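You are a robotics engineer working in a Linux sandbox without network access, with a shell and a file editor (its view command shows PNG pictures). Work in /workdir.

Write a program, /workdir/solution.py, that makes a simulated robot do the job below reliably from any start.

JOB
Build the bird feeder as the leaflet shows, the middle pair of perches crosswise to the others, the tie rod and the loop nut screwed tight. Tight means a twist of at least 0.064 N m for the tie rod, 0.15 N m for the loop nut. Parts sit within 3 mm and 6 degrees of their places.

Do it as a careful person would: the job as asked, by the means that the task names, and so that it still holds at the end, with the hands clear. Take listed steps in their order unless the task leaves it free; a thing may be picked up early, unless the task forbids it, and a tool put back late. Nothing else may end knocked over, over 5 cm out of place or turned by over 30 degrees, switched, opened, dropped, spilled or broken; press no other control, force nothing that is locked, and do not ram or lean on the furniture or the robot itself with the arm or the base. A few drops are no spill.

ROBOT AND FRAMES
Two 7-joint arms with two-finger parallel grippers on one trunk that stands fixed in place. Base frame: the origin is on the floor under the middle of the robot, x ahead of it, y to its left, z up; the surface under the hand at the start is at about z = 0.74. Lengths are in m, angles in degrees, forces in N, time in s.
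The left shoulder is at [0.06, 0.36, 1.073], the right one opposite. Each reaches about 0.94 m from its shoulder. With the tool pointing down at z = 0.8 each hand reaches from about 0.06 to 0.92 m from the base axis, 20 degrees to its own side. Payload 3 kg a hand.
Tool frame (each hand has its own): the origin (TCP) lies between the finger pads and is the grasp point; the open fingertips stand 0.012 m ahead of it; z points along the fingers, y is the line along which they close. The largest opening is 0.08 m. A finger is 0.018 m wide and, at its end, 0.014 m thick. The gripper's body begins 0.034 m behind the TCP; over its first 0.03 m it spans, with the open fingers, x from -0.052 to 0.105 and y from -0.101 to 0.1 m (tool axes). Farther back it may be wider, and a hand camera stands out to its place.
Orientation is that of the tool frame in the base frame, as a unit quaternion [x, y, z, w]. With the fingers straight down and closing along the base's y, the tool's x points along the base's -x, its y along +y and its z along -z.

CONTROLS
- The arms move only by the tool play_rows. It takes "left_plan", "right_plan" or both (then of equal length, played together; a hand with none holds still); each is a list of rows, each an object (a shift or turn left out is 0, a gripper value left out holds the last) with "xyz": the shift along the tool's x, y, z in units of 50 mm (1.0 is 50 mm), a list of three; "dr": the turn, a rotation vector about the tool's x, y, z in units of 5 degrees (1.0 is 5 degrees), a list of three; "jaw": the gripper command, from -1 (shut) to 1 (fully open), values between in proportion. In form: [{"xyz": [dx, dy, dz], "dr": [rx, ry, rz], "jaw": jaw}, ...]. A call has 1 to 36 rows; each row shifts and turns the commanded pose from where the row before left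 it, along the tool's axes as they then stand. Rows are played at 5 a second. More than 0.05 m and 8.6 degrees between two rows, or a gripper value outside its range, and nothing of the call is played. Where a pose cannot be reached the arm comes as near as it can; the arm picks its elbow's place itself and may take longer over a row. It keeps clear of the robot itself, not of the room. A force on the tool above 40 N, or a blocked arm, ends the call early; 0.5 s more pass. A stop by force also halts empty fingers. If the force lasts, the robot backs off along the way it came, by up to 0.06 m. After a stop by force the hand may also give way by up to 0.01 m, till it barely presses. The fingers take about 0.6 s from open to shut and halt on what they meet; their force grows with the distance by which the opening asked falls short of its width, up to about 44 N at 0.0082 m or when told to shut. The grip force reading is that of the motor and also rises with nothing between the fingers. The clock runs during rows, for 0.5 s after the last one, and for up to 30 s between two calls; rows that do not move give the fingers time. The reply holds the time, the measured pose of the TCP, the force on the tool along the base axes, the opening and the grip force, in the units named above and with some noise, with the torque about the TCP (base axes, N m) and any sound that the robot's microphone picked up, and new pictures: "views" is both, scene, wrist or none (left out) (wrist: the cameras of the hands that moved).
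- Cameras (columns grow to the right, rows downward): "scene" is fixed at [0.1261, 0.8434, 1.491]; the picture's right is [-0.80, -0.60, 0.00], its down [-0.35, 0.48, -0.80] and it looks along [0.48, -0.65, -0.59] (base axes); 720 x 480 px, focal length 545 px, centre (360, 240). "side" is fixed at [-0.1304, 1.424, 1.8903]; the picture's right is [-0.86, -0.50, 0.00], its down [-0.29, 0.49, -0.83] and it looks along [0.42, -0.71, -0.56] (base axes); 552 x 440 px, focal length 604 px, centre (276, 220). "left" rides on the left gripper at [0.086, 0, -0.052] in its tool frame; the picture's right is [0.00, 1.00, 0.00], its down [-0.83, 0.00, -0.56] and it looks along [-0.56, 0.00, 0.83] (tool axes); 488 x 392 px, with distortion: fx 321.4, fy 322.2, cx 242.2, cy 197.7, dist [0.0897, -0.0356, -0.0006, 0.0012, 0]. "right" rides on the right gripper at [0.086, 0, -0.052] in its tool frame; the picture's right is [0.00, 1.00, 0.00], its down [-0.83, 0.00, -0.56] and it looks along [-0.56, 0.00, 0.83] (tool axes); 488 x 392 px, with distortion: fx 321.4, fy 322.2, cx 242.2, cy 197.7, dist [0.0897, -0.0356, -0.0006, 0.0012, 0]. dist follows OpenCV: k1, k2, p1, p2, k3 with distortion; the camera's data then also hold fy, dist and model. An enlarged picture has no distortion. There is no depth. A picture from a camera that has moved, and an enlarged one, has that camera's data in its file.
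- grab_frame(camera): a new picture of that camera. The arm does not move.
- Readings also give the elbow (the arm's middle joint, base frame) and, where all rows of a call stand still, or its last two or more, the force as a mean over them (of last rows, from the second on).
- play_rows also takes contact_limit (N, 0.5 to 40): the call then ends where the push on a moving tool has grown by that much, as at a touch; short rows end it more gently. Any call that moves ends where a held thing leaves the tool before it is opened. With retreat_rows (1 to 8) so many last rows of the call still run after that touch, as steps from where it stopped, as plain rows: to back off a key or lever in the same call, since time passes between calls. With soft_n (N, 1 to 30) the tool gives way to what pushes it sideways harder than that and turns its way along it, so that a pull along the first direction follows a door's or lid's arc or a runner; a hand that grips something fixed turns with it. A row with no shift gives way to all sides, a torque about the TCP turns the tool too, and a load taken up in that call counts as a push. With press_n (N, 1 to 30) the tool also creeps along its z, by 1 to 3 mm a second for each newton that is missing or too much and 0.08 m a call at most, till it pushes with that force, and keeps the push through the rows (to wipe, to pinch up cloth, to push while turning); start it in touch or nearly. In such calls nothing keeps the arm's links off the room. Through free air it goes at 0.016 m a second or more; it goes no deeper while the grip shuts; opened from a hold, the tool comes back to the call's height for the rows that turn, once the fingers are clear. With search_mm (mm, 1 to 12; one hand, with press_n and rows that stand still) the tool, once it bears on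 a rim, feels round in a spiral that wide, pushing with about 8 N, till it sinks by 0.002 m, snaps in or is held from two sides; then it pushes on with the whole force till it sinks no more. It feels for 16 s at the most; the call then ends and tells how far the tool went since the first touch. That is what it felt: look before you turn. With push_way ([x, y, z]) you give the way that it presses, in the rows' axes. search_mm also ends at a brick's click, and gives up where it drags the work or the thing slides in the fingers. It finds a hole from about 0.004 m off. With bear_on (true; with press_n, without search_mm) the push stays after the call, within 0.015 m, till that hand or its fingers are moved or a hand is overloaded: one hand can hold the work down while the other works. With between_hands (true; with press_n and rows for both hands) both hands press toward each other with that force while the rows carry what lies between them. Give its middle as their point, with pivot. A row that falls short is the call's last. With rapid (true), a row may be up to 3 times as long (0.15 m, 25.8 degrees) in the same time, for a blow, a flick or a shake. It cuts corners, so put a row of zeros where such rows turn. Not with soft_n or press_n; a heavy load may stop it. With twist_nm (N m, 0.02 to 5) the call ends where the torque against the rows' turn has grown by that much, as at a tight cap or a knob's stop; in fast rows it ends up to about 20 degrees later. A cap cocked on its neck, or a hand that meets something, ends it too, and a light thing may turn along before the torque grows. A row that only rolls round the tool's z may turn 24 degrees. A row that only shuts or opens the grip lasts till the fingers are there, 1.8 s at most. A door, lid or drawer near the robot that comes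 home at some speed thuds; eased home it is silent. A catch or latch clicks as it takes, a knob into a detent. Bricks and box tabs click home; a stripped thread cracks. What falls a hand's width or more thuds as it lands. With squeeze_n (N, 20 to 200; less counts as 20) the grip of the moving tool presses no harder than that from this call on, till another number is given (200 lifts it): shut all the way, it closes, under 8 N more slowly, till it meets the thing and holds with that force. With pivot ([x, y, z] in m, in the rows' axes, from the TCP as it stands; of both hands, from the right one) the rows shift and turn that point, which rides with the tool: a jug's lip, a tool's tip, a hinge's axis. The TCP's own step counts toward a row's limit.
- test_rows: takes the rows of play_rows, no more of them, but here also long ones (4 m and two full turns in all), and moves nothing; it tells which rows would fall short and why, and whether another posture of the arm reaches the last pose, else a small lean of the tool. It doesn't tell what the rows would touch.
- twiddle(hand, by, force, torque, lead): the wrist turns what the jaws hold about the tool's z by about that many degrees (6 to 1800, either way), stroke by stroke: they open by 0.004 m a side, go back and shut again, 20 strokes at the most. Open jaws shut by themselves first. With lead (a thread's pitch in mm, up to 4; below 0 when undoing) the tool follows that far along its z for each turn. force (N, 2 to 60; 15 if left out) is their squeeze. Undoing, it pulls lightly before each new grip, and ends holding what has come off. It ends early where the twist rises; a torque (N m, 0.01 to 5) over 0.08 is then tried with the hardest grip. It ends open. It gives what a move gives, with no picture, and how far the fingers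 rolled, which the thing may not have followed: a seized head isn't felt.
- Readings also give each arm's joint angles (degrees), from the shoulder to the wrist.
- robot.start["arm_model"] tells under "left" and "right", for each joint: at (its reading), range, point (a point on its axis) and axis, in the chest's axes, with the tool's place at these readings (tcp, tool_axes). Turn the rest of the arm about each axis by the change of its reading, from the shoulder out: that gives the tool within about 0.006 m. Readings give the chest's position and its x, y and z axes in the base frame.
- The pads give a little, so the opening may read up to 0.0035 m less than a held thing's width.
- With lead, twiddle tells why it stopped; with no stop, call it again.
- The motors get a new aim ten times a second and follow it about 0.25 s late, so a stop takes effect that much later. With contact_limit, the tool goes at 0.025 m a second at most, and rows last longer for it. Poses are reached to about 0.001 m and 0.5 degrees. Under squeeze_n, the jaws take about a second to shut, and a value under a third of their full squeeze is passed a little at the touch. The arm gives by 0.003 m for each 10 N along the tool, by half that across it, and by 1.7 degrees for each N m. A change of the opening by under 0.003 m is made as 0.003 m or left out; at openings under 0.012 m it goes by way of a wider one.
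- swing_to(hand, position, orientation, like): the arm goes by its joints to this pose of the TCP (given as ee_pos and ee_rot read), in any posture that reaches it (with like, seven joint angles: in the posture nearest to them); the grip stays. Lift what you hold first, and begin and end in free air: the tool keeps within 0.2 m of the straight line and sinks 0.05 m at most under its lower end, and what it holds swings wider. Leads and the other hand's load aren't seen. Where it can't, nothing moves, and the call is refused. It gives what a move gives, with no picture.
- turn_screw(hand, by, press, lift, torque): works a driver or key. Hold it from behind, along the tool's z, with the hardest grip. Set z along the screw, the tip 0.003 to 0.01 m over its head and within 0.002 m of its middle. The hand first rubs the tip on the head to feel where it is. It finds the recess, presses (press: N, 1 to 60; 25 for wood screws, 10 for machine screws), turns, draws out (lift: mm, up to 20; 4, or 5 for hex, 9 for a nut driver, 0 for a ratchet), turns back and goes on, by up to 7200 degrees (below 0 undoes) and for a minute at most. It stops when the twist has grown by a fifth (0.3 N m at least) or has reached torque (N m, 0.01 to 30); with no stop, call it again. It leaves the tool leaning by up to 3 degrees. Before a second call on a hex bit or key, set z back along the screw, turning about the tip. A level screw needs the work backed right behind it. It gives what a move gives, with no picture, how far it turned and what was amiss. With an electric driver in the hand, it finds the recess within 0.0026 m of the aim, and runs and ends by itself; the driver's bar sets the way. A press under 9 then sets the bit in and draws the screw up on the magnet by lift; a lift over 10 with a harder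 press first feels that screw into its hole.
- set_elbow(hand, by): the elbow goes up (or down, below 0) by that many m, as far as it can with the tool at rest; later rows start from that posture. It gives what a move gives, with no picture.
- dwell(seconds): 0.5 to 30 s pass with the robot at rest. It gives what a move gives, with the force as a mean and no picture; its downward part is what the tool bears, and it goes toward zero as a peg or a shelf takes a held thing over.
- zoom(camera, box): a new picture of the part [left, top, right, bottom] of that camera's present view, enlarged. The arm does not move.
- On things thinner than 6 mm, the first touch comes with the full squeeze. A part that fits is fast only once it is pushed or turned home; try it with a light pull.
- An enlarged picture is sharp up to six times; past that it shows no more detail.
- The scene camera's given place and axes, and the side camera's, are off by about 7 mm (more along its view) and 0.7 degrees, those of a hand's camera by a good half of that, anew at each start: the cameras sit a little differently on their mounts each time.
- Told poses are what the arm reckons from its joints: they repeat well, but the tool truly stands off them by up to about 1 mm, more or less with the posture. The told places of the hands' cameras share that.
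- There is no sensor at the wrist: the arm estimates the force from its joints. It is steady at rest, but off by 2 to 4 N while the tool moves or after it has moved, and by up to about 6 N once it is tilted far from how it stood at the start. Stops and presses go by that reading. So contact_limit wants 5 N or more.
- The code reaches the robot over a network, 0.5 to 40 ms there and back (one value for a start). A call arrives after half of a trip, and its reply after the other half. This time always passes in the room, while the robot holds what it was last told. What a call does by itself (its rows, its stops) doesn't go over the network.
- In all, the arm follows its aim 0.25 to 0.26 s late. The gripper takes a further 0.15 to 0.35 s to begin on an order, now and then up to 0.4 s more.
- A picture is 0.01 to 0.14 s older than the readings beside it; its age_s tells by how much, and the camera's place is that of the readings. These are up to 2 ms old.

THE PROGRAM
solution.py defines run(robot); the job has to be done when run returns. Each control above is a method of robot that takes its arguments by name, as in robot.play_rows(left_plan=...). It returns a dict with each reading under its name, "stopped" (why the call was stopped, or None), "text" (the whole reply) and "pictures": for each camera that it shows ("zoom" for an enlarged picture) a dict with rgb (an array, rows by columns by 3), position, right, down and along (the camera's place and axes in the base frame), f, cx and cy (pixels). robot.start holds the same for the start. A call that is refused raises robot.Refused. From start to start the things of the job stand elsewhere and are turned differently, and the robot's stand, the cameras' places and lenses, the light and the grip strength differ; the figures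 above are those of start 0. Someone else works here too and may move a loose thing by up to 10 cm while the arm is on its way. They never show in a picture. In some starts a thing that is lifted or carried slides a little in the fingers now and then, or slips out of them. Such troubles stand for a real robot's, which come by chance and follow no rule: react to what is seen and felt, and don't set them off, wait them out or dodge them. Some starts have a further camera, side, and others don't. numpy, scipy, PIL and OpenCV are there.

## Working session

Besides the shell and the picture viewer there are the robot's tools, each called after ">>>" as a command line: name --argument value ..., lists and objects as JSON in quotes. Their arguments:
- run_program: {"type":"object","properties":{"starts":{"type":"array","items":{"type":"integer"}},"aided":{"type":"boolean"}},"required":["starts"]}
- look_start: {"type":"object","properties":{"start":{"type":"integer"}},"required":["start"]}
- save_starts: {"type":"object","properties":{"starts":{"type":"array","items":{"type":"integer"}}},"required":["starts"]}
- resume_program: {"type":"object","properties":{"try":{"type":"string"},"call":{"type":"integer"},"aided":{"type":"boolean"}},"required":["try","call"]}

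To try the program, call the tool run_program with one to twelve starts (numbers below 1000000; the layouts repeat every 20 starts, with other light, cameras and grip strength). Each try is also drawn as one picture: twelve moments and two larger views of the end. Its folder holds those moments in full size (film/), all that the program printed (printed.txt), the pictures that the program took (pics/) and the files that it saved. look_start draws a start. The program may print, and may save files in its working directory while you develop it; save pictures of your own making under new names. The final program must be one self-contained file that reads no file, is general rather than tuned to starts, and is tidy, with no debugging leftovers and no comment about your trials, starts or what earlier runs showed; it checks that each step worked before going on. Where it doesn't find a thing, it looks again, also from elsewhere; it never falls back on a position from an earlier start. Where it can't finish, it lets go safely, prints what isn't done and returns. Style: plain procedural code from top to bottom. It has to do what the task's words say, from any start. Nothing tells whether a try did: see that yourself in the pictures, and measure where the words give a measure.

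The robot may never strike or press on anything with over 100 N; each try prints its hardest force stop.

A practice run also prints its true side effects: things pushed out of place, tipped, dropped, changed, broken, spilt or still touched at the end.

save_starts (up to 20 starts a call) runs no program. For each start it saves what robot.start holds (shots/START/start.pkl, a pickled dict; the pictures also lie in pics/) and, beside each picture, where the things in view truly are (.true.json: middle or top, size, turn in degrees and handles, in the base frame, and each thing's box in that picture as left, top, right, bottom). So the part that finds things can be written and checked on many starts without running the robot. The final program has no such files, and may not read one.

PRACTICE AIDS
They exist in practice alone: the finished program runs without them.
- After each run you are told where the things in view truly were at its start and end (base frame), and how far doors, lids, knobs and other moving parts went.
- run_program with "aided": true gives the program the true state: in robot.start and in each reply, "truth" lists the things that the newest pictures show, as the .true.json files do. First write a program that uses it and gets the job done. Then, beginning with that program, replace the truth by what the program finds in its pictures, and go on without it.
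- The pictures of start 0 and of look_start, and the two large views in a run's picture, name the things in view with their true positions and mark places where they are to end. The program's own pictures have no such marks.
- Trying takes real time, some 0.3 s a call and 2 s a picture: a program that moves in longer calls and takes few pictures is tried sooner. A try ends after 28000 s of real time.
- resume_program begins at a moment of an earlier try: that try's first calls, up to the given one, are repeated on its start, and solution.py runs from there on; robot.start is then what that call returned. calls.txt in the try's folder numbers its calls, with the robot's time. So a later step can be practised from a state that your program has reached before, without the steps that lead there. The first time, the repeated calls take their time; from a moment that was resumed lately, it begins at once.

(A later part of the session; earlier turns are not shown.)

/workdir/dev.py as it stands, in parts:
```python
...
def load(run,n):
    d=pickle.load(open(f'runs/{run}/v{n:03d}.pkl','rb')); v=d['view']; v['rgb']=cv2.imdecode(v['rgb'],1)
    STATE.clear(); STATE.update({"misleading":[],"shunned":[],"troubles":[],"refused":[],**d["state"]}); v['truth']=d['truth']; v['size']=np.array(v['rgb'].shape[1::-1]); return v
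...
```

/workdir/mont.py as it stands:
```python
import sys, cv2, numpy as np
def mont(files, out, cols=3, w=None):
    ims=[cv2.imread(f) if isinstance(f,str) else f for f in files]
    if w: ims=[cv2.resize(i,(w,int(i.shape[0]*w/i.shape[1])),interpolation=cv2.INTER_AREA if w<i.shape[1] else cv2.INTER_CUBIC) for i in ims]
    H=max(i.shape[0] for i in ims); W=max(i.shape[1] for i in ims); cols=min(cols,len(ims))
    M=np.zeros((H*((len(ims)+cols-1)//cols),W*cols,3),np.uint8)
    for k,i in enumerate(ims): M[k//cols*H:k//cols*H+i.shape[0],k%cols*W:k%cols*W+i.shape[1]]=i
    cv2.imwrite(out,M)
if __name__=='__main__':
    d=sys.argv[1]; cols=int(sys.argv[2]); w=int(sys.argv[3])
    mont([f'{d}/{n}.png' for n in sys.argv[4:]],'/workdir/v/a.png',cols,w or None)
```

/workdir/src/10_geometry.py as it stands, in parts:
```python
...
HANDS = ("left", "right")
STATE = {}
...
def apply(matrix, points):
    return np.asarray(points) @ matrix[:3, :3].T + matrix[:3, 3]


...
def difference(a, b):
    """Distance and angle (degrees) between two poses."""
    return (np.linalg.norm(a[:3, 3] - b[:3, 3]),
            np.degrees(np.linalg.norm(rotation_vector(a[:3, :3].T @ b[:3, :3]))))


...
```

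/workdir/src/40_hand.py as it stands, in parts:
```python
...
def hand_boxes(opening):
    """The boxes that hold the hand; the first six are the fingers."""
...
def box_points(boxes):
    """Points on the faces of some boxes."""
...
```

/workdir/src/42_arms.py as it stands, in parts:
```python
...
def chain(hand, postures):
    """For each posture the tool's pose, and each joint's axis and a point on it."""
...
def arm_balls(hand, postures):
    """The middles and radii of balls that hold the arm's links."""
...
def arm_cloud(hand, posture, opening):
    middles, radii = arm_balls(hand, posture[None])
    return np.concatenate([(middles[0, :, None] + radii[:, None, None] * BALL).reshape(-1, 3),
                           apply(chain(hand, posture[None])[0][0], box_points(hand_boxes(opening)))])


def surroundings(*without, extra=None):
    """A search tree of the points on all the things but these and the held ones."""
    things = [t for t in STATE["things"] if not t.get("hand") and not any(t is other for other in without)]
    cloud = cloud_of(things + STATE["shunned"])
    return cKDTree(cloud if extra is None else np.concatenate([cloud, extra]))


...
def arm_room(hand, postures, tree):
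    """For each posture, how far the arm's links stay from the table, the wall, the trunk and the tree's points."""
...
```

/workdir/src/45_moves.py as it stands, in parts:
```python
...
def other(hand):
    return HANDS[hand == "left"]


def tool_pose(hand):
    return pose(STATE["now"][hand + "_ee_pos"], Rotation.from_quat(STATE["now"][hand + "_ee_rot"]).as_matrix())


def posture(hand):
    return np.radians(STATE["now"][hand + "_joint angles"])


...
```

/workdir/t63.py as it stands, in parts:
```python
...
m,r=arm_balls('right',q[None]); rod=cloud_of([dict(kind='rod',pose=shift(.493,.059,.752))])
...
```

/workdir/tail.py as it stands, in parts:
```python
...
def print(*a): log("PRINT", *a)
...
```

```bash
cd /workdir && cat src/42_arms.py
```

```text
# ---------------------------------------------------------------- the arms' kinematics and their room to move

FAR = 0.025         # clearances are counted up to this
RANDOM = np.random.default_rng(0)
BALL = unit(RANDOM.normal(size=(70, 3)))


def set_up_arms(start):
    chest = pose(start["chest position"], Rotation.from_matrix(np.array(start["chest axes"]).T).as_matrix())
    for hand in HANDS:
        model = start["arm_model"][hand]
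        limits = np.radians(model["range"]) + np.radians([5, -5])
        limits[5, 0] = max(limits[5, 0], 0.0)
        STATE["arm", hand] = {
            "at": np.radians(model["at"]), "limits": limits, "points": apply(chest, model["point"]),
            "axes": unit(np.array(model["axis"]) @ chest[:3, :3].T),
            "tool": chest @ pose(model["tcp"], Rotation.from_matrix(np.array(model["tool_axes"]).T).as_matrix())}


def chain(hand, postures):
    """For each posture the tool's pose, and each joint's axis and a point on it."""
    arm = STATE["arm", hand]
    frames = np.tile(np.eye(4), (len(postures), 1, 1))
    axes, points = np.zeros((2, len(postures), 7, 3))
    for k, (axis, point) in enumerate(zip(arm["axes"], arm["points"])):
        axes[:, k], points[:, k] = frames[:, :3, :3] @ axis, frames[:, :3, :3] @ point + frames[:, :3, 3]
        angle, cross = (postures[:, k] - arm["at"][k])[:, None, None], np.cross(np.eye(3), axis)
        step = np.tile(np.eye(4), (len(postures), 1, 1))
        step[:, :3, :3] += np.sin(angle) * cross + (1 - np.cos(angle)) * (cross @ cross)
        step[:, :3, 3] = point - step[:, :3, :3] @ point
        frames = frames @ step
    return frames @ arm["tool"], axes, points


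def strain(hand, postures):
    """How near each joint is to the ends of its range, from -1 to 1."""
    limits = STATE["arm", hand]["limits"]
    return (postures - limits.mean(1)) / (np.ptp(limits, axis=1) / 2)


def awkwardness(hand, postures):
    relative = strain(hand, postures)
    return np.sum(relative ** 6, -1) + 0.6 * relative[..., 2] ** 2 + 0.6 * relative[..., 0] ** 2


def solve(hand, targets, seeds, easing=0):
    """Postures near the seeds that reach the targets, eased away from the joints' ends, and which of them do."""
    postures, limits = np.array(seeds), STATE["arm", hand]["limits"]
    for count in range(easing + 14):
        tools, axes, points = chain(hand, postures)
        error = np.hstack([targets[:, :3, 3] - tools[:, :3, 3],
                           0.3 * rotation_vector(targets[:, :3, :3] @ tools[:, :3, :3].transpose(0, 2, 1))])
        reached = np.abs(error).max(1) < 2e-4
        if count >= easing and reached.all():
            break
        motion = np.concatenate([np.cross(axes, tools[:, None, :3, 3] - points), 0.3 * axes], 2)
        relative = strain(hand, postures)
        pull = -(0.5 * relative ** 5 + [0.1, 0, 0.1, 0, 0.03, 0, 0] * relative) * (count < easing)
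        free = motion * np.where(np.abs(relative) > 0.999, 0.1, 1.0)[..., None]
        wanted = error - np.einsum("nji,nj->ni", motion, pull)
        damped = motion.transpose(0, 2, 1) @ free + 1e-4 * np.eye(6)
        step = pull + (free @ np.linalg.solve(damped, wanted[..., None]))[..., 0]
        step *= np.minimum(1, 0.5 / np.maximum(np.abs(step).max(1, keepdims=True), 1e-9))
        postures = np.clip(postures + step, *limits.T)
    return postures, reached


def arm_balls(hand, postures):
    """The middles and radii of balls that hold the arm's links."""
    tools, axes, points = chain(hand, postures)
    wrist, across, flange = points[:, 4], axes[:, 5], -tools[:, :3, 2]
    forearm = axes[:, 4] * np.sign(np.sum(axes[:, 4] * (points[:, 3] - wrist), 1, keepdims=True))
    middles = [(points[:, 1] + points[:, 2]) / 2, points[:, 2], points[:, 3], points[:, 6] + 0.06 * flange,
               points[:, 6] + 0.12 * flange, wrist + 0.06 * across, wrist - 0.06 * across,
               wrist + 0.085 * across, wrist + 0.055 * forearm + 0.07 * across,
               wrist + 0.11 * forearm + 0.05 * across, wrist + 0.11 * forearm - 0.05 * across,
               *(wrist + length * forearm for length in (0, 0.2, 0.28, 0.36))]
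    return np.stack(middles, 1), np.array([0.08, 0.08, 0.08, 0.05, 0.05] + [0.06] * 7 + [0.07] * 3)


def cloud_of(things):
    return np.concatenate([np.zeros((1, 3))] + [apply(t["pose"], SHAPES[t["kind"]]["cloud"]) for t in things])


def arm_cloud(hand, posture, opening):
    middles, radii = arm_balls(hand, posture[None])
    return np.concatenate([(middles[0, :, None] + radii[:, None, None] * BALL).reshape(-1, 3),
                           apply(chain(hand, posture[None])[0][0], box_points(hand_boxes(opening)))])


def surroundings(*without, extra=None):
    """A search tree of the points on all the things but these and the held ones."""
    things = [t for t in STATE["things"] if not t.get("hand") and not any(t is other for other in without)]
    cloud = cloud_of(things + STATE["shunned"])
    return cKDTree(cloud if extra is None else np.concatenate([cloud, extra]))


def hand_room(tools, boxes, tree, floor=None):
    """For each pose of the tool, how far its boxes stay from the table, the wall and the tree's points."""
    room = np.full(len(tools), FAR)
    for place, half in boxes:
        frames = tools @ place
        extent = np.abs(frames[:, :3, :3]) @ half
        room = np.minimum.reduce([room, frames[:, 2, 3] - extent[:, 2] - (floor or STATE["floor"]),
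                                  STATE["wall"] - frames[:, 0, 3] - extent[:, 0]])
    for place, half in boxes:
        frames, reach = tools @ place, np.linalg.norm(half) + FAR
        near = (room > 0) & np.isfinite(tree.query(frames[:, :3, 3], distance_upper_bound=reach)[0])
        for k in np.flatnonzero(near):
            points = tree.data[tree.query_ball_point(frames[k, :3, 3], reach + 1e-6, return_sorted=False)]
            outside = np.maximum(np.abs((points - frames[k, :3, 3]) @ frames[k, :3, :3]) - half, 0)
            room[k] = min(room[k], np.sqrt(np.einsum("ij,ij->i", outside, outside).min()))
    return room


def arm_room(hand, postures, tree):
    """For each posture, how far the arm's links stay from the table, the wall, the trunk and the tree's points."""
    middles, radii = arm_balls(hand, postures)
    trunk = np.linalg.norm(np.maximum(np.abs(middles[..., :2]) - (0.11, 0.17), 0), axis=-1)
    nearest = tree.query(middles, distance_upper_bound=radii.max() + FAR)[0]
    table, wall = middles[..., 2] - min(STATE["floor"], 0.95), STATE["wall"] - middles[..., 0]
    room = np.minimum.reduce([nearest, trunk, table, wall]) - radii
    return np.minimum(room.min(1), FAR)


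def reach_paths(hand, paths, tree):
    """For each path of tool poses the arm's best first posture for going along it, and a cost (inf: no way)."""
    paths = np.array(paths)
    arm = STATE["arm", hand]
    seeds = np.radians([(0, 0, 0, 110, 0, 80, -45), (0, 0, 0, 110, 0, 80, 70), (0, 0, 0, 110, 0, 80, -160),
                        (0, 10, 50, 110, -70, 80, -45), (0, 10, -50, 110, 70, 80, -45),
                        (0, 10, 40, 110, 90, 70, -120), (0, 10, -40, 110, -90, 70, 30)])
    targets = np.repeat(paths, len(seeds), axis=0)
    postures = np.tile(seeds, (len(paths), 1))
    wrist = targets[:, -1, :3, 3] - 0.2 * targets[:, -1, :3, 2] - arm["points"][0]
    postures[:, 0] = arm["axes"][0, 2] * np.arctan2(wrist[:, 1], wrist[:, 0]) - 0.7 * postures[:, 2]
    costs = np.where(np.linalg.norm(wrist, axis=1) < 0.82, 0.0, np.inf)
    for k in reversed(range(paths.shape[1])):
        live = np.flatnonzero(np.isfinite(costs))
        if len(live):
            postures[live], reached = solve(hand, targets[live, k], postures[live], 26 * (k == paths.shape[1] - 1))
            room = arm_room(hand, postures[live], tree)
            cost = awkwardness(hand, postures[live]) + (1 - room / FAR)
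            costs[live] = np.maximum(costs[live], np.where(reached & (room > 0.007), cost, np.inf))
    best = np.arange(len(paths)) * len(seeds) + costs.reshape(len(paths), -1).argmin(1)
    return postures[best], costs[best]


def workable(hand, paths, boxes, tree, margin=0.003, most=60):
    """The paths along which the hand keeps a margin and the arm can go, as (cost, number, first posture)."""
    if not paths:
        return []
    paths = np.array(paths)
    room = np.full(len(paths), FAR)
    for k in reversed(range(paths.shape[1])):
        live = room >= margin
        room[live] = np.minimum(room[live], hand_room(paths[live, k], boxes, tree))
    numbers = np.flatnonzero(room >= margin)
    if len(numbers) > most:
        numbers = numbers[np.linspace(0, len(numbers) - 1, most).astype(int)]
    if not len(numbers):
        return []
    postures, costs = reach_paths(hand, paths[numbers], tree)
    costs += 0.004 / (room[numbers] + 0.001)
    return [(costs[k], numbers[k], postures[k]) for k in np.argsort(costs) if np.isfinite(costs[k])]


def swing_is_clear(hand, first, last, boxes, tree):
    """Whether the straight way by the joints keeps clear, or at least as clear as its ends are."""
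    if any(name == hand and np.abs(np.r_[first - a, last - b]).max() < 0.5
           for name, *ends in STATE["refused"] for a, b in (ends, ends[::-1])):
        return False
    shares = np.linspace(0, 1, 6 + int(np.abs(last - first).max() / 0.035))
    postures = first + shares[:, None] * (last - first)
    tools = chain(hand, postures)[0]
    line = tools[0, :3, 3] + shares[:, None] * (tools[-1, :3, 3] - tools[0, :3, 3])
    if (np.linalg.norm(tools[:, :3, 3] - line, axis=1).max() > 0.17
            or tools[:, 2, 3].min() < tools[[0, -1], 2, 3].min() - 0.04):
        return False
    gone = np.cumsum(np.r_[0, np.linalg.norm(np.diff(tools[:, :3, 3], axis=0), axis=1)])

    def is_enough(room, wanted):
        least = np.minimum(room[0] + 0.15 * gone, room[-1] + 0.15 * (gone[-1] - gone)) - 0.001
        return bool(np.all(room >= np.minimum(least, wanted)))

    return is_enough(arm_room(hand, postures, tree), 0.01) and is_enough(hand_room(tools, boxes, tree), 0.02)


def waypoints(hand, first, last, count):
    """Postures to go by: with the tool drawn up, back or in from the ends of a way, or so many picked at random."""
    ends = np.array([first, last, (first + last) / 2])
    tools = chain(hand, ends)[0]
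    inward = unit((STATE["arm", hand]["points"][0] - tools[:, :3, 3]) * (1, 1, 0))
    picks = [(k, rise * UP + pull * inward[k] - back * tools[k, :3, 2]) for k in range(3) for rise, pull, back in
             ((0.08, 0, 0), (0.2, 0, 0), (0.33, 0, 0), (0.1, 0.12, 0), (0.28, 0.12, 0), (0, 0, 0.08), (0, 0, 0.18))]
    if count:
        picks = [(k % 3, RANDOM.uniform((-0.2, -0.2, 0), (0.2, 0.2, 0.4)) * RANDOM.uniform(0.3, 1))
                 for k in range(count)]
    postures, reached = solve(hand, np.array([shift(*offset) @ tools[k] for k, offset in picks]),
                              [ends[k] for k, _ in picks], 5)
    nudged = ends[np.arange(count) % 2] + RANDOM.normal(0, 0.25, (count, 7))
    return np.vstack([postures[reached], np.clip(nudged, *STATE["arm", hand]["limits"].T)])


def find_route(hand, first, last, boxes, tree):
    """The postures of a clear route of few swings from one posture to another, or None."""
    if swing_is_clear(hand, first, last, boxes, tree):
        return [last]
    nodes, verdicts = [first, last], {(0, 1): False}
    for count in (0, 10, 20, 30, 40, 60, 60):
        known = [STATE["home", hand], *STATE["trail", hand]] if count == 10 else []
        postures = np.vstack([waypoints(hand, first, last, count), *known])
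        nodes += list(postures[(arm_room(hand, postures, tree) > 0.01)
                               & (hand_room(chain(hand, postures)[0], boxes, tree) > 0.015)])
        lengths = np.abs(np.array(nodes)[:, None] - np.array(nodes)).max(2) ** 1.2 + 0.8
        for pair in verdicts:
            lengths[pair] = lengths[pair[::-1]] = lengths[pair] * verdicts[pair]
        for _ in range(40 + 3 * len(nodes)):
            before = dijkstra(lengths, indices=1, return_predecessors=True)[1]
            if before[0] < 0:
                break
            route = [0]
            while route[-1] != 1:
                route.append(before[route[-1]])
            for pair in map(tuple, np.sort(np.column_stack([route[:-1], route[1:]]))):
                if pair not in verdicts:
                    verdicts[pair] = swing_is_clear(hand, nodes[pair[0]], nodes[pair[1]], boxes, tree)
                if not verdicts[pair]:
                    lengths[pair] = lengths[pair[::-1]] = 0
                    break
            else:
                return [nodes[k] for k in route[1:]]
    return None
```

```bash
cd /workdir && cat src/45_moves.py
```

```text
# ---------------------------------------------------------------- moving the robot

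class Hitch(Exception):
    """A step didn't work; the step is tried again from a new look."""


class NoRoute(Hitch):
    """An arm can't be swung to a posture."""


def other(hand):
    return HANDS[hand == "left"]


def tool_pose(hand):
    return pose(STATE["now"][hand + "_ee_pos"], Rotation.from_quat(STATE["now"][hand + "_ee_rot"]).as_matrix())


def posture(hand):
    return np.radians(STATE["now"][hand + "_joint angles"])


def gap(hand):
    return STATE["now"][hand + "_finger_gap"]


def push(hand):
    """The force with which the tool bears down."""
    return STATE["now"][hand + "_ft_force"][2]


def held_by(hand):
    return next((thing for thing in STATE["things"] if thing.get("hand") == hand), None)


def note(reply):
    """Keeps a reply's readings, and the places of the things in the hands."""
    STATE["now"] = reply
    for thing in filter(None, map(held_by, HANDS)):
        thing["pose"] = tool_pose(thing["hand"]) @ thing["hold"]
    return reply


def play(robot, hand, rows, **options):
    try:
        return note(robot.play_rows(**{hand + "_plan": rows}, **options))
    except robot.Refused as refusal:
        raise Hitch(f"a move was refused: {refusal}")


def check_grip(robot, hand):
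    """Raises a hitch if a held part has slid or slipped out; near the tie rod the fingers may have shut on that."""
    thing, tip = held_by(hand), tool_pose(hand)[:3, 3]
    gone = "left the tool" in (STATE["now"]["stopped"] or "") or gap(hand) < 0.002
    if not thing or not gone and gap(hand) > thing["width"] - 0.004:
        return
    thing["width"] = gap(hand)
    rod = cloud_of(part for part in things_of("rod") if part.get("built"))
    if not gone and np.linalg.norm(rod - tip, axis=1).min() > 0.025:
        raise Hitch(f"the {thing['kind']} has slid in the fingers")
    release(robot, hand)
    forget(thing)
    STATE["astray"] = True
    raise Hitch(f"the {thing['kind']} has slipped out of the fingers")


def release(robot, hand):
    thing = held_by(hand)
    thing["hand"] = None
    set_opening(robot, hand, thing["grip"]["opening"])


def set_opening(robot, hand, opening):
    if abs(gap(hand) - opening) > 0.002:
        play(robot, hand, [{"jaw": float(opening / 0.04 - 1)}])


def shut(robot, hand, squeeze):
    play(robot, hand, [{"jaw": -1.0}], squeeze_n=squeeze)


def glide(robot, hand, target, pace=0.02, **options):
    """Moves the tool straight to a pose, by pace (m) a row; tells whether it got there."""
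    start = tool_pose(hand)
    distance, angle = difference(start, target)
    count = int(max(distance / pace, angle / min(7.0, 500 * pace))) + 1
    poses = [between(start, target, k / count) for k in range(count + 1)]
    steps = [inverse(a) @ b for a, b in zip(poses, poses[1:])]
    rows = [{"xyz": (step[:3, 3] / 0.05).tolist(), "dr": (np.degrees(rotation_vector(step[:3, :3])) / 5).tolist()}
            for step in steps]
    for first in range(0, count, 36):
        reply = play(robot, hand, rows[first:first + 36], **options)
        check_grip(robot, hand)
        if reply["stopped"]:
            return False
    distance, angle = difference(tool_pose(hand), target)
    return distance < 0.004 and angle < 2.5


def feel_to(robot, hand, target, pace=0.004, limit=9.0):
    """Glides slowly, and stops at a touch; the force is only an estimate, so the touch has to repeat."""
    last = None
    for _ in range(5):
        if glide(robot, hand, target, pace, contact_limit=limit):
            return True
        if last is not None and difference(last, tool_pose(hand))[0] < 0.0012:
            break
        last = tool_pose(hand)
    return False


def settle(robot, hand, target, within=0.00025):
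    """Takes up what is left of the way to a pose."""
    for _ in range(3):
        distance, angle = difference(tool_pose(hand), target)
        if distance < within and angle < 1000 * within:
            break
        glide(robot, hand, target, 0.004)


def swing(robot, hand, joints):
    """Swings an arm to a posture; tells whether the robot has taken that way."""
    target, start = chain(hand, joints[None])[0][0], posture(hand)
    try:
        reply = note(robot.swing_to(hand=hand, position=target[:3, 3].tolist(), like=np.degrees(joints).tolist(),
                                    orientation=Rotation.from_matrix(target[:3, :3]).as_quat().tolist()))
    except robot.Refused:
        STATE["refused"].append((hand, start, joints))
        return False
    STATE["trail", hand] = STATE["trail", hand][-10:] + [start, joints]
    check_grip(robot, hand)
    if difference(tool_pose(hand), target)[0] > 0.01:
        raise Hitch(f"a swing fell short: {reply['stopped']}")
    return True


def swing_there(robot, hand, goal):
    """Takes an arm to a posture by a clear route, and by another one where the robot refuses a swing."""
    thing, idle = held_by(hand), other(hand)
    boxes = hand_boxes(gap(hand)) + ([part_box(thing["kind"], thing["hold"])] if thing else [])
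    tree = surroundings(extra=np.concatenate([arm_cloud(idle, posture(idle), gap(idle)),
                                              cloud_of(filter(None, [held_by(idle)]))]))
    STATE["refused"] = []
    for _ in range(5):
        route = find_route(hand, posture(hand), goal, boxes, tree)
        if route is None:
            break
        if all(swing(robot, hand, stop) for stop in route):
            return
    raise NoRoute(f"the {hand} arm finds no clear way")


def park(robot, hand):
    if not held_by(hand) and np.abs(posture(hand) - STATE["home", hand]).max() > 0.1:
        swing_there(robot, hand, STATE["home", hand])


def travel(robot, hand, goal):
    """Takes an arm to a posture, with the other arm parked unless that holds something."""
    park(robot, other(hand))
    swing_there(robot, hand, goal)


def travel_to_first(robot, ways):
    """Takes an arm to the posture of the first of a few ways that it can get to; gives that way."""
    for way in ways[:4]:
        try:
            travel(robot, way["hand"], way["posture"])
            return way
        except NoRoute as hitch:
            print("Trying another posture:", hitch)
    raise Hitch("no arm can be brought there")


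def detour(hand, goal):
    """A cost for the way from the present posture."""
    return 0.15 * np.abs(goal - posture(hand)).max()
```

```bash
cd /workdir && cat dev.py | head -40; sed -n 655,664p runs/042_start19/calls.txt | cut -c1-400
```

```text
import pickle, glob, sys, os, time, json
for f in sorted(glob.glob('/workdir/src/*.py')): exec(compile(open(f).read(),f,'exec'))
from mont import mont
np.set_printoptions(precision=4,suppress=True,linewidth=160)
def loadraw(p): return pickle.load(open(p+'.pkl','rb'))
def rawview(p):
    c=loadraw(p); A=np.array([c['right'],c['down'],c['along']]).T; U,_,V=np.linalg.svd(A)
    return dict(rgb=c['rgb'],f=c['f'],centre=np.array([c['cx'],c['cy']])-0.5,pose=pose(c['position'],U@V),raw=c)
def draw(view,items,scale=2,screens=NOTHING):
    im=cv2.resize(view['rgb'][:,:,::-1].copy(),None,fx=scale,fy=scale,interpolation=cv2.INTER_CUBIC)
    for shape,place in items:
        pts,_=edge_samples(view,shape,place,screens,count=400)
        for u in project(view,apply(place,pts))[0]: cv2.circle(im,tuple(np.round(((u+0.5)*scale-0.5)*16).astype(int).tolist()),14,(255,0,255),-1,cv2.LINE_AA,4)
    return im
def sview(p):
    c=loadraw(p); v=rawview(p); r=c['read']
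    if 'dist' in c:
        K=np.array([[c['f'],0,c['cx']-.5],[0,c['fy'],c['cy']-.5],[0,0,1]]); K2=K.copy(); K2[0,0]=K2[1,1]=v['f']=c['f']*1.05
        v['rgb']=cv2.undistort(c['rgb'],K,np.array(c['dist'],float),None,K2)
    T={h:pose(r[h+'_ee_pos'],Rotation.from_quat(r[h+'_ee_rot']).as_matrix()) for h in HANDS}
    h=min(HANDS,key=lambda h:np.linalg.norm((T[h]@CAMERA)[:3,3]-v['pose'][:3,3])); v['hand']=h; v['wide']=v['f']<450; v['tool']=T[h]
    v['screens']=apply(T[h],box_triangles(hand_boxes(r[h+'_finger_gap'])[:4])); return v
def truth(n):
    T={}
    for f in glob.glob(f'shots/{n}/pics/*.true.json'):
        for t in json.load(open(f))['things']: T[t['name'],tuple(t['centre'])]=t
    return list(T.values())
NAMES={'feeder dish':'dish','tie rod':'rod','perch':'perch','seed tube':'tube','port block':'block','seed cone':'cone','feeder roof':'roof','loop nut':'nut'}
def true_thing(t):
    k=NAMES[t['name']]; R=turn('z',t['yaw'])@(turn('x',180) if t['tilt']>150 else turn('y',t['tilt']) if k=='perch' else np.eye(4))
    return dict(kind=k,pose=shift(*t['centre'])@R@shift(*-SHAPES[k]['middle']),score=1.0)
def true_world(n):
    STATE.clear(); STATE.update(shunned=[],troubles=[],refused=[],misleading=[]); STATE['floor']=TABLE+.0015; st=pickle.load(open(f'shots/{n}/start.pkl','rb')); set_up_arms(st)
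    STATE['things']=[true_thing(t) for t in truth(n)]; rod=things_of('rod')[0]; rod['standing']=True
    yaw=[heading(p['pose']) for p in things_of('perch') if lean_of(p['pose'])<3]; yaw=np.degrees(np.angle(np.sum(np.exp(1j*np.radians(yaw)))))-90
    STATE['things'].append(dict(kind='rack',fixed=True,pose=shift(*rod['pose'][:2,3],TABLE)@turn('z',yaw)))
    x=max(max(t['pose'][0,3] for t in STATE['things'] if t['pose'][1,3]>0.05)+0.06,rod['pose'][0,3]+0.08)
    STATE['things'].append(dict(kind='leaflet',fixed=True,pose=shift(x,0.3,TABLE))); STATE['wall']=x+0.25
    return st
def load(run,n):
655 1089.2 s play_rows
656 1091.7 s play_rows
657 1091.8 s zoom
658 1093.7 s play_rows
659 1097.7 s swing_to
660 1097.8 s zoom
661 1097.8 s zoom
662 1100.3 s swing_to
663 1102.1 s swing_to
664 1104.1 s play_rows
```

View /workdir/runs/042_start19/film.png

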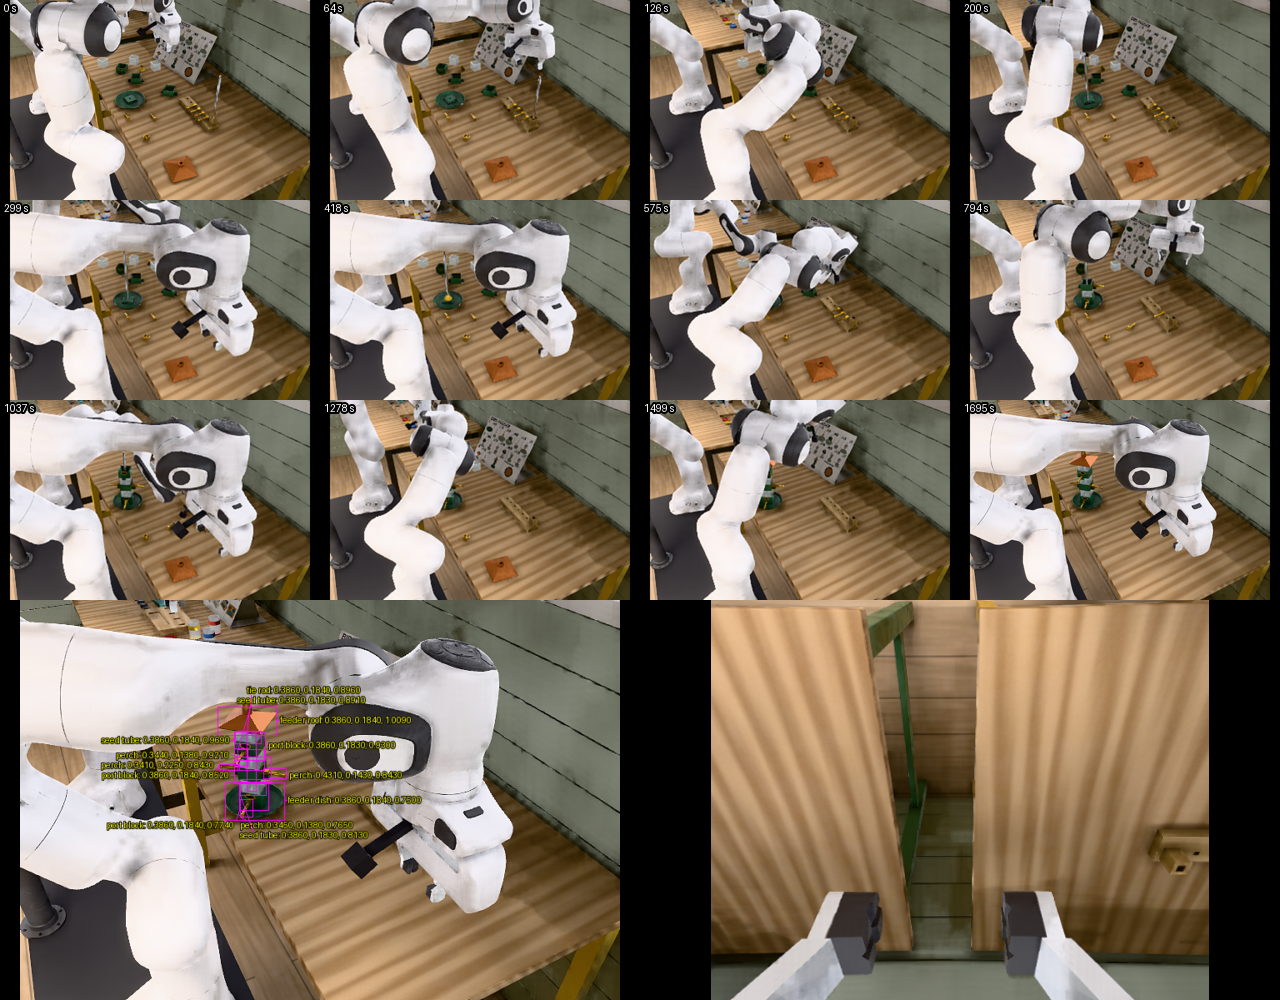

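```bash
cd /workdir && sed -n 40,70p dev.py; cat t63.py | head -30; cat > t70.py <<'EOF'
from dev import *
load('042_start19',153); a=posture('left'); print(np.degrees(a), tool_pose('left')[:3,3])
load('042_start19',154); b=posture('left'); print(np.degrees(b), tool_pose('left')[:3,3]); print('trail',np.degrees(STATE['trail','left'][-2:]))
tree=surroundings(); m,r=arm_balls('left',b[None])
d,i=tree.query(m[0])
for k in range(len(r)): print(k,m[0,k],r[k],round(d[k]-r[k],4),tree.data[i[k]])
print(STATE['wall'],STATE['floor'])
s,g=STATE['trail','left'][-2:]
ps=s+np.linspace(0,1,21)[:,None]*(g-s); print(arm_room('left',ps,tree)); print((b-s)/(g-s))
print(chain('left',b[None]))
EOF
python3 t70.py
```

```text
def load(run,n):
    d=pickle.load(open(f'runs/{run}/v{n:03d}.pkl','rb')); v=d['view']; v['rgb']=cv2.imdecode(v['rgb'],1)
    STATE.clear(); STATE.update({"misleading":[],"shunned":[],"troubles":[],"refused":[],**d["state"]}); v['truth']=d['truth']; v['size']=np.array(v['rgb'].shape[1::-1]); return v
def cp(run,name):
    s,_,_=pickle.load(open(f'runs/{run}/cp_{name}.pkl','rb')); STATE.clear(); STATE.update({"misleading":[],"shunned":[],("trail","left"):[],("trail","right"):[],**s})
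def pic(run,n):
    c=json.load(open(f'runs/{run}/pics/{n:03d}_zoom.json')); A=np.array([c['right'],c['down'],c['along']]).T; U,_,V=np.linalg.svd(A)
    rgb=cv2.imread(f'runs/{run}/pics/{n:03d}_zoom.png')[:,:,::-1].copy()
    return dict(rgb=rgb,f=c['f'],centre=np.array([c['cx'],c['cy']])-0.5,pose=pose(c['position'],U@V),size=np.array(rgb.shape[1::-1]),screens=NOTHING)
from dev import *
st=true_world(10)
q=np.radians([32.3, 40.1, 2.4, 89.0, -1.6, 52.7, -47.4])
print(open('src/45_moves.py').read().split('def posture')[1].split('def ')[0])
STATE['now']={'right_joint angles':np.degrees(q)}
q=posture('right')
tools,axes,points=chain('right',q[None]); print(tools[0,:3,3],tools[0,:3,2]); print(points[0]); print(axes[0,4:6])
m,r=arm_balls('right',q[None]); rod=cloud_of([dict(kind='rod',pose=shift(.493,.059,.752))])
d=cKDTree(rod).query(m[0])[0]-r; print(d)
w=points[0,4]; f=axes[0,4]*np.sign(axes[0,4]@(points[0,3]-w)); a=axes[0,5]; top=np.array([.493,.059,1.0395])-w; print('rod top in forearm frame',top@f,top@a,top@np.cross(f,a))
[ 11.3  41.9  37.1 105.  -34.2  45.  -87. ] [ 0.5079 -0.0958  0.8331]
[ 41.2  72.4  10.6  31.9   6.6 111.2  26.7] [ 0.4957 -0.1543  0.8675]
trail [[ 11.4     41.9     37.     105.     -34.2     45.     -87.    ]
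 [ 17.0602  44.235   26.6544  95.6955 100.6524  43.698   35.2982]]
0 [0.1734 0.2608 1.1209] 0.08 0.1589 [0.3834 0.1817 1.039 ]
1 [0.2867 0.1616 1.1686] 0.08 0.0826 [0.383  0.1797 1.039 ]
2 [0.2951 0.134  1.0913] 0.08 0.0319 [0.3838 0.1778 1.039 ]
3 [ 0.5888 -0.1912  0.9929] 0.05 0.1552 [ 0.659  -0.1924  0.8   ]
4 [ 0.6239 -0.2048  1.0396] 0.05 0.1922 [ 0.659  -0.2036  0.8   ]
5 [ 0.6128 -0.1003  1.0616] 0.06 0.2166 [ 0.6589 -0.1774  0.8   ]
6 [ 0.5346 -0.1848  1.0956] 0.06 0.2607 [ 0.659  -0.1849  0.8   ]
7 [ 0.6291 -0.0827  1.0545] 0.06 0.2131 [ 0.6589 -0.1774  0.8   ]
8 [ 0.5829 -0.0543  1.0718] 0.06 0.2372 [0.3953 0.141  0.9494]
9 [ 0.5334 -0.0293  1.0906] 0.06 0.1968 [0.3893 0.1769 1.039 ]
10 [ 0.4682 -0.0996  1.119 ] 0.06 0.2384 [0.3873 0.1762 1.039 ]
11 [ 0.5737 -0.1425  1.0786] 0.06 0.2334 [ 0.6589 -0.1774  0.8   ]
12 [ 0.4412 -0.0006  1.1263] 0.07 0.1344 [0.3873 0.1762 1.039 ]
13 [0.3882 0.0562 1.1453] 0.07 0.0903 [0.3873 0.1762 1.039 ]
14 [0.3351 0.113  1.1644] 0.07 0.0793 [0.3838 0.1778 1.039 ]
1.0042993015542436 0.7414999999999999
[0.025 0.025 0.025 0.025 0.025 0.025 0.025 0.025 0.025 0.025 0.025 0.025 0.025 0.025 0.025 0.025 0.025 0.025 0.025 0.025 0.025]
[  5.2648  13.0622   2.5518   7.8565   0.3026 -50.8433   0.9297]
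(array([[[-0.7255,  0.3645, -0.5838,  0.4955],
        [ 0.2858,  0.9312,  0.2262, -0.1551],
        [ 0.6261, -0.0028, -0.7798,  0.868 ],
        [ 0.    ,  0.    ,  0.    ,  1.    ]]]), array([[[ 0.    ,  0.    , -1.    ],
        [ 0.659 ,  0.7521,  0.    ],
        [-0.7169,  0.6282, -0.3024],
        [ 0.6896,  0.7027, -0.1752],
        [-0.6628,  0.7099,  0.2384],
        [ 0.6515,  0.7035, -0.2838],
        [ 0.5838, -0.2262,  0.7798]]]), array([[[ 0.0601,  0.3601,  1.0731],
        [ 0.0601,  0.3601,  1.0731],
        [ 0.2867,  0.1616,  1.1686],
        [ 0.2951,  0.134 ,  1.0913],
        [ 0.5737, -0.1425,  1.0786],
        [ 0.5737, -0.1425,  1.0786],
        [ 0.5538, -0.1776,  0.9461]]]))
```

```bash
cd /workdir && ls runs | sed 's/_start.*//' | uniq -c | tail -22; du -sh runs; cat > t71.py <<'EOF'
from dev import *
import multiprocessing as mp
def one(d):
    seen={}; 
    for f in sorted(glob.glob(d+'/v*.pkl')):
        s=pickle.load(open(f,'rb'))['state']
        if ('trail','left') not in s: return []
        STATE.update(s)
        for h in HANDS:
            t=s['trail',h]+[np.radians(s['now'][h+'_joint angles'])]
            for k in range(0,len(t)-1,2):
                a,g,r=t[k:k+3]; T=chain(h,np.array([g,r]))[0]; dd,an=difference(T[0],T[1])
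                if dd<0.004 and an<2: seen.setdefault((h,tuple(a.round(3)),tuple(g.round(3))),(d,f[-7:-4],h,a,g,r,np.radians(s['now'][other(h)+'_joint angles'])))
            for (n,a,g) in s.get('refused',[]): seen.setdefault((n,tuple(a.round(3)),tuple(g.round(3))),(d,f[-7:-4],n,a,g,None,np.radians(s['now'][other(n)+'_joint angles'])))
    return list(seen.values())
if __name__=='__main__':
    ds=[d for d in sorted(glob.glob('runs/0*_start*')) if os.path.exists(d+'/v001.pkl')]
    with mp.Pool(4) as p: R=sum(p.map(one,ds),[])
    pickle.dump(R,open('v/swings.pkl','wb')); print(len(ds),len(R),sum(r[5] is None for r in R))
    dev=np.array([np.degrees(np.abs(r[4]-r[5]).max()) for r in R if r[5] is not None]); print(np.histogram(dev,[0,1,2,5,10,20,45,90,400]))
EOF
time python3 t71.py
```

```text
      4 020
      4 021
      5 022
      1 023
      6 024
      5 025
      6 026
      5 027
      6 028
      4 029
      8 030
      8 032
      8 033
      6 034
      3 035
     10 036
      5 037
     10 038
     10 039
     12 040
      1 041
      6 042
5.6G	runs
111 2343 6
(array([1259,  560,  442,   57,   16,    3,    0,    0]), array([  0,   1,   2,   5,  10,  20,  45,  90, 400]))
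real	0m12.419s
user	0m14.371s
sys	0m0.819s
```

```bash
cd /workdir && cat > t72.py <<'EOF'
from dev import *
np.set_printoptions(precision=0)
R=pickle.load(open('v/swings.pkl','rb'))
for d,n,h,a,g,r,o in R:
    if r is None or np.degrees(np.abs(g-r).max())>10: print(d[5:],n,h[0],np.degrees(a),np.degrees(g),None if r is None else np.degrees(r))
J=np.degrees([[min(a[5],g[5]),max(a[5],g[5]),abs(a[4]-g[4]),a[6],g[6]] for d,n,h,a,g,r,o in R if r is not None])
print(np.histogram(J[:,0],[0,20,30,40,45,50,60,70,200]))
print(J[J[:,1]<55])
EOF
python3 t72.py; grep -l "swing_to" runs/*/log.txt | xargs grep -h "! swing_to" | cut -c1-220 | sed 's/^\[[^]]*\]//' | sort | uniq -c | sort -rn | head; cat src/40_hand.py
```

```text
037_start66 043 l [ -55.   37.   18.  101.    6.   77. -155.] [-105.   66.  123.  126.  -34.   66.  -29.] [-112.   56.  124.  127.  -23.   62.  -37.]
037_start66 157 l [ 13.   7.   9. 127.  -7.  49. -63.] [   4.    3.   28.  124.  -10.   75. -126.] [  15.    3.   16.  124.   -9.   75. -127.]
037_start66 202 l [-34.  15.  51. 149. -38.  54.  45.] [ -93.   61.   95.  165. -121.   41.   72.] None
037_start66 204 l [-76.  29.  90. 160. -67.  47.  51.] [-57. -20.  55. 130.  -7.  90. -64.] None
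037_start66 204 l [-76.  29.  90. 160. -67.  47.  51.] [  -6.  -16.   -2.  120.   37.   91. -114.] None
037_start66 215 l [  2.   3.  27. 106.  -8.  76. -80.] [  7.   1.   4. 112.   0.  67. -91.] [ -7.   1.  18. 112.  -0.  67. -91.]
037_start66 216 l [ -7.   1.  18. 112.  -0.  67. -91.] [  7.   1.   3. 113.  -0.  66.  -1.] [ -6.   1.  17. 113.  -0.  66.  -2.]
037_start71 016 l [ -4.  -9.  35. 152.  39.  42.  60.] [ 28.  -0.  21. 155. -65.  37. -43.] [ 11.   0.  38. 155. -66.  37. -44.]
037_start71 068 r [   5.   59.   65.  124. -120.   33.   74.] [-12.  38.  89. 128. -78.  30.  50.] None
037_start71 068 r [   5.   59.   65.  124. -120.   33.   74.] [  11.   28.   85.   64.  -36.   96. -177.] None
037_start71 136 r [ 22.   1.  15. 136.  -9.  62. -18.] [ 17.   2.  30. 113.  -6.  76.  10.] [ 27.   2.  20. 113.  -5.  76.   9.]
037_start71 140 l [  -4.   36.   71.  115.  -42.   94. -182.] [  59.   -1.  -12.   92.  -45.   94. -148.] [  33.   -1.   14.   92.  -45.   94. -148.]
037_start71 244 r [-48.  17.  82. 155. -40.  29. -66.] [12. 10. 48. 79. -7. 95. 40.] None
037_start72 072 r [ 39. -13.  -6. 128. -25.  55.  68.] [ -8.   2.  39. 158. -36.  17.  51.] [  4.   2.  28. 159. -36.  16.  51.]
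037_start72 080 r [  7.  11.   3. 126.   0.  48.  10.] [ 26.  -1.   3. 116.   0.  68. -12.] [ 15.  -1.  13. 116.   0.  68. -12.]
037_start72 108 l [  52.    0.  -25.  159.  138.   16. -154.] [  17.   -0.   10.  152.   56.   31. -113.] [  50.   -0.  -23.  152.   56.   31. -113.]
037_start73 189 l [ 38.  -6.   2. 132.  49.  26. -70.] [   4.    2.    8.  112.   29.   71. -103.] [  23.    2.  -12.  112.   29.   71. -104.]
037_start77 131 r [ 29.  26.  30. 116. -70.  18.  73.] [ 65.  -3. -22. 106. -53.  44.  -9.] [ 52.  -3.  -9. 106. -52.  43. -10.]
037_start77 219 l [ 34.  -8.  13. 132.  52.  35. -80.] [  -1.   -1.    2.  116.   38.   70. -104.] [  12.   -2.  -11.  116.   38.   70. -104.]
037_start77 239 r [ 36.  23. -44. 136.  31.  30. -79.] [ 16.  -1.   9. 118.  62.  55. -99.] [ 27.  -1.  -2. 118.  62.  55. -99.]
042_start10 166 r [-10.   7. -23. 130.   3.  48.  -6.] [-18.   2.  -8. 114. -27.  68. -76.] [ -8.   2. -18. 114. -26.  68. -76.]
042_start10 172 r [-19.   7.  22. 151. -27.  33. -36.] [ 17.  -1.   9. 116.  54.  54. -93.] [-10.  -1.  36. 116.  54.  54. -93.]
042_start13 158 r [ 10. -14.   5. 141.  -4.  72. -13.] [ -26.   -1.   40.  158.    2.   24. -130.] [ -14.   -1.   28.  158.    1.   24. -129.]
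042_start6 046 l [  4.   9.  -2. 123.   1.  48. -88.] [-20.   3.  -9. 131. -26.  50. -71.] [ -9.   3. -20. 131. -25.  49. -72.]
042_start6 132 l [ -23.    3.    9.  101.   23.   99. -131.] [  -6.    3.    2.  113.   41.   74. -113.] [ -17.    4.   14.  114.   40.   73. -113.]
(array([ 35, 133, 199, 154, 232, 375, 424, 785]), array([  0,  20,  30,  40,  45,  50,  60,  70, 200]))
[[  42.   53.   35.  -70. -173.]
 [  43.   46.   32. -174.   28.]
 [  29.   39.   37.  -60.  -67.]
 ...
 [  34.   45.    7.   62.   55.]
 [  36.   48.   25. -107.  -56.]
 [  33.   44.   31.  -22.  -48.]]
      4    ! swing_to stopped (right hand): the held thing left the tool; the commanded pose is now the measured heard: thud
      3    ! swing_to stopped (left hand): the held thing left the tool; the commanded pose is now the measured  heard: thud
      2    ! swing_to stopped (left hand): the held thing left the tool; the commanded pose is now the measured  
      1    ! swing_to stopped (right hand): the held thing left the tool; the commanded pose is now the measured heard: thud, thud
      1    ! swing_to stopped (right hand): the held thing left the tool; the commanded pose is now the measured 
      1    ! swing_to stopped (right hand): the force on the tool passed its limit at 54 N (the readings are fro stops so far: 1, the hardest at 54 N
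      1    ! swing_to stopped (left hand): the force on the tool passed its limit at 66 N (the readings are from stops so far: 1, the hardest at 66 N
      1    ! swing_to stopped (left hand): the force on the tool passed its limit at 56 N (the readings are from stops so far: 1, the hardest at 56 N
      1    ! swing_to stopped (left hand): the arm was blocked (forearm on something outside); the commanded pos the left forearm leant on something, up to 40 N stops so far: 1
      1    ! swing_to  heard: thud, thud
# ---------------------------------------------------------------- the hand's own shape (tool frame)

CAMERA = shift(0.086, 0, -0.052) @ turn("y", -34) @ turn("z", 90)


def block_of(x, y, z, frame=np.eye(4)):
    """A box as the pose of its middle and its half sizes."""
    limits = np.array([x, y, z]) * MM
    return frame @ shift(*limits.mean(1)), np.ptp(limits, axis=1) / 2


def hand_boxes(opening):
    """The boxes that hold the hand; the first six are the fingers."""
    half = opening / 2 / MM
    fingers = [block_of((-width, width), (side * half, side * (half + thickness)), z) for side in (1, -1)
               for width, thickness, z in ((7.5, 14, (-8, 9.5)), (8, 20, (-17, -8)), (10, 26, (-34, -17)))]
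    return fingers + [block_of((-21, 21), (-101, 101), (-100, -34)),
                      block_of((-52, -20), (-20, 20), (-80, -45)),
                      block_of((20, 80), (-8, 8), (-100, -62)),
                      block_of((-44, 44), (-44, 44), (-150, -100)),
                      block_of((0, 85), (-85, 85), (-152, -112)),
                      block_of((-13, 13), (-12.5, 12.5), (-27, -4), CAMERA)]


def box_triangles(boxes):
    return np.concatenate([apply(place, UNIT_BOX * half) for place, half in boxes])


def box_points(boxes):
    """Points on the faces of some boxes."""
    points = []
    for place, half in boxes:
        grid = np.stack(np.meshgrid(*(np.linspace(-1, 1, 2 + int(size / 0.004)) for size in half)), -1).reshape(-1, 3)
        points.append(apply(place, grid[np.abs(grid).max(1) == 1] * half))
    return np.concatenate(points)


def part_box(kind, place):
    corners = SHAPES[kind]["corners"]
    return place @ shift(*SHAPES[kind]["middle"]), np.ptp(corners, axis=0) / 2


UNIT_BOX = make_shape([box((-1, 1), (-1, 1), (-1, 1))])["triangles"] / MM
```

```bash
cd /workdir && cat > t73.py <<'EOF'
from dev import *
load('042_start19',154); b=posture('left'); s,g=STATE['trail','left'][-2:]
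print(chain('left',np.array([s,g]))[0]); print('right',tool_pose('right')[:3,3], np.degrees(posture('right')))
for f in (0.8,1,1.1,1.2,1.3,1.5): print(f, np.degrees(s+f*(b-s)).round(), difference(chain('left',(s+f*(b-s))[None])[0][0], chain('left',g[None])[0][0]))
ps=s+np.linspace(0,1,11)[:,None]*(g-s); T=chain('left',ps)[0]; print(T[:,:3,3])
line=T[0,:3,3]+np.linspace(0,1,11)[:,None]*(T[-1,:3,3]-T[0,:3,3]); print(np.linalg.norm(T[:,:3,3]-line,axis=1))
def selfroom(h,ps):
    T=chain(h,ps)[0]; m,r=arm_balls(h,ps); P=box_points(hand_boxes(0.04))[::7]; out=[]
    for t,mm in zip(T,m):
        d=cKDTree(apply(t,P)).query(mm)[0]-r; out.append(d[[0,1,2,9,10,12,13,14]].min())
    return np.array(out)
print(selfroom('left',ps))
oc=cKDTree(arm_cloud('right',posture('right'),0.08)); print([round(oc.query(arm_cloud('left',p,0.02))[0].min(),3) for p in ps])
print(np.degrees(STATE['arm','left']['limits']))
EOF
python3 t73.py
```

```text
[[[ 0.8947  0.4467 -0.0057  0.508 ]
  [ 0.4467 -0.8947 -0.0014 -0.096 ]
  [-0.0057 -0.0013 -1.      0.8333]
  [ 0.      0.      0.      1.    ]]

 [[-0.0204 -0.9998  0.0017  0.58  ]
  [-0.2045  0.0025 -0.9789 -0.1934]
  [ 0.9787 -0.0203 -0.2045  0.9247]
  [ 0.      0.      0.      1.    ]]]
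right [ 0.3301 -0.5796  1.1696] [-13.1 -41.6 -19.8 139.7 -13.1  80.3 -26.1]
0.8 [35. 66. 16. 47. -2. 98.  4.] (np.float64(0.11029890016896697), np.float64(128.69079065501654))
1 [ 41.  72.  11.  32.   7. 111.  27.] (np.float64(0.1087128256132404), np.float64(115.33484968396593))
1.1 [ 44.  75.   8.  25.  11. 118.  38.] (np.float64(0.12141547848341172), np.float64(111.2767466142025))
1.2 [ 47.  79.   5.  17.  15. 124.  49.] (np.float64(0.1444056583487175), np.float64(109.08990657404306))
1.3 [ 50.  82.   3.  10.  19. 131.  61.] (np.float64(0.17593028662204196), np.float64(108.76982177905572))
1.5 [ 56.  88.  -3.  -5.  27. 144.  84.] (np.float64(0.2558899163795795), np.float64(113.23886783026332))
[[ 0.508  -0.096   0.8333]
 [ 0.4995 -0.1041  0.8344]
 [ 0.4935 -0.1148  0.8383]
 [ 0.4909 -0.1273  0.8449]
 [ 0.4921 -0.1408  0.8537]
 [ 0.4974 -0.1543  0.8643]
 [ 0.507  -0.1669  0.8761]
 [ 0.5205 -0.1778  0.8887]
 [ 0.5376 -0.1862  0.9013]
 [ 0.5577 -0.1916  0.9135]
 [ 0.58   -0.1934  0.9247]]
[0.     0.0178 0.0318 0.0419 0.0479 0.0498 0.0475 0.0412 0.031  0.0172 0.    ]
[0.0953 0.0944 0.0902 0.0913 0.0931 0.0902 0.0926 0.0954 0.0911 0.0902 0.0925]
[np.float64(0.391), np.float64(0.406), np.float64(0.401), np.float64(0.398), np.float64(0.4), np.float64(0.39), np.float64(0.385), np.float64(0.395), np.float64(0.402), np.float64(0.402), np.float64(0.417)]
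[[-159.  159.]
 [ -94.   94.]
 [-159.  159.]
 [  11.  169.]
 [-159.  159.]
 [   0.  174.]
 [-204.  114.]]
```

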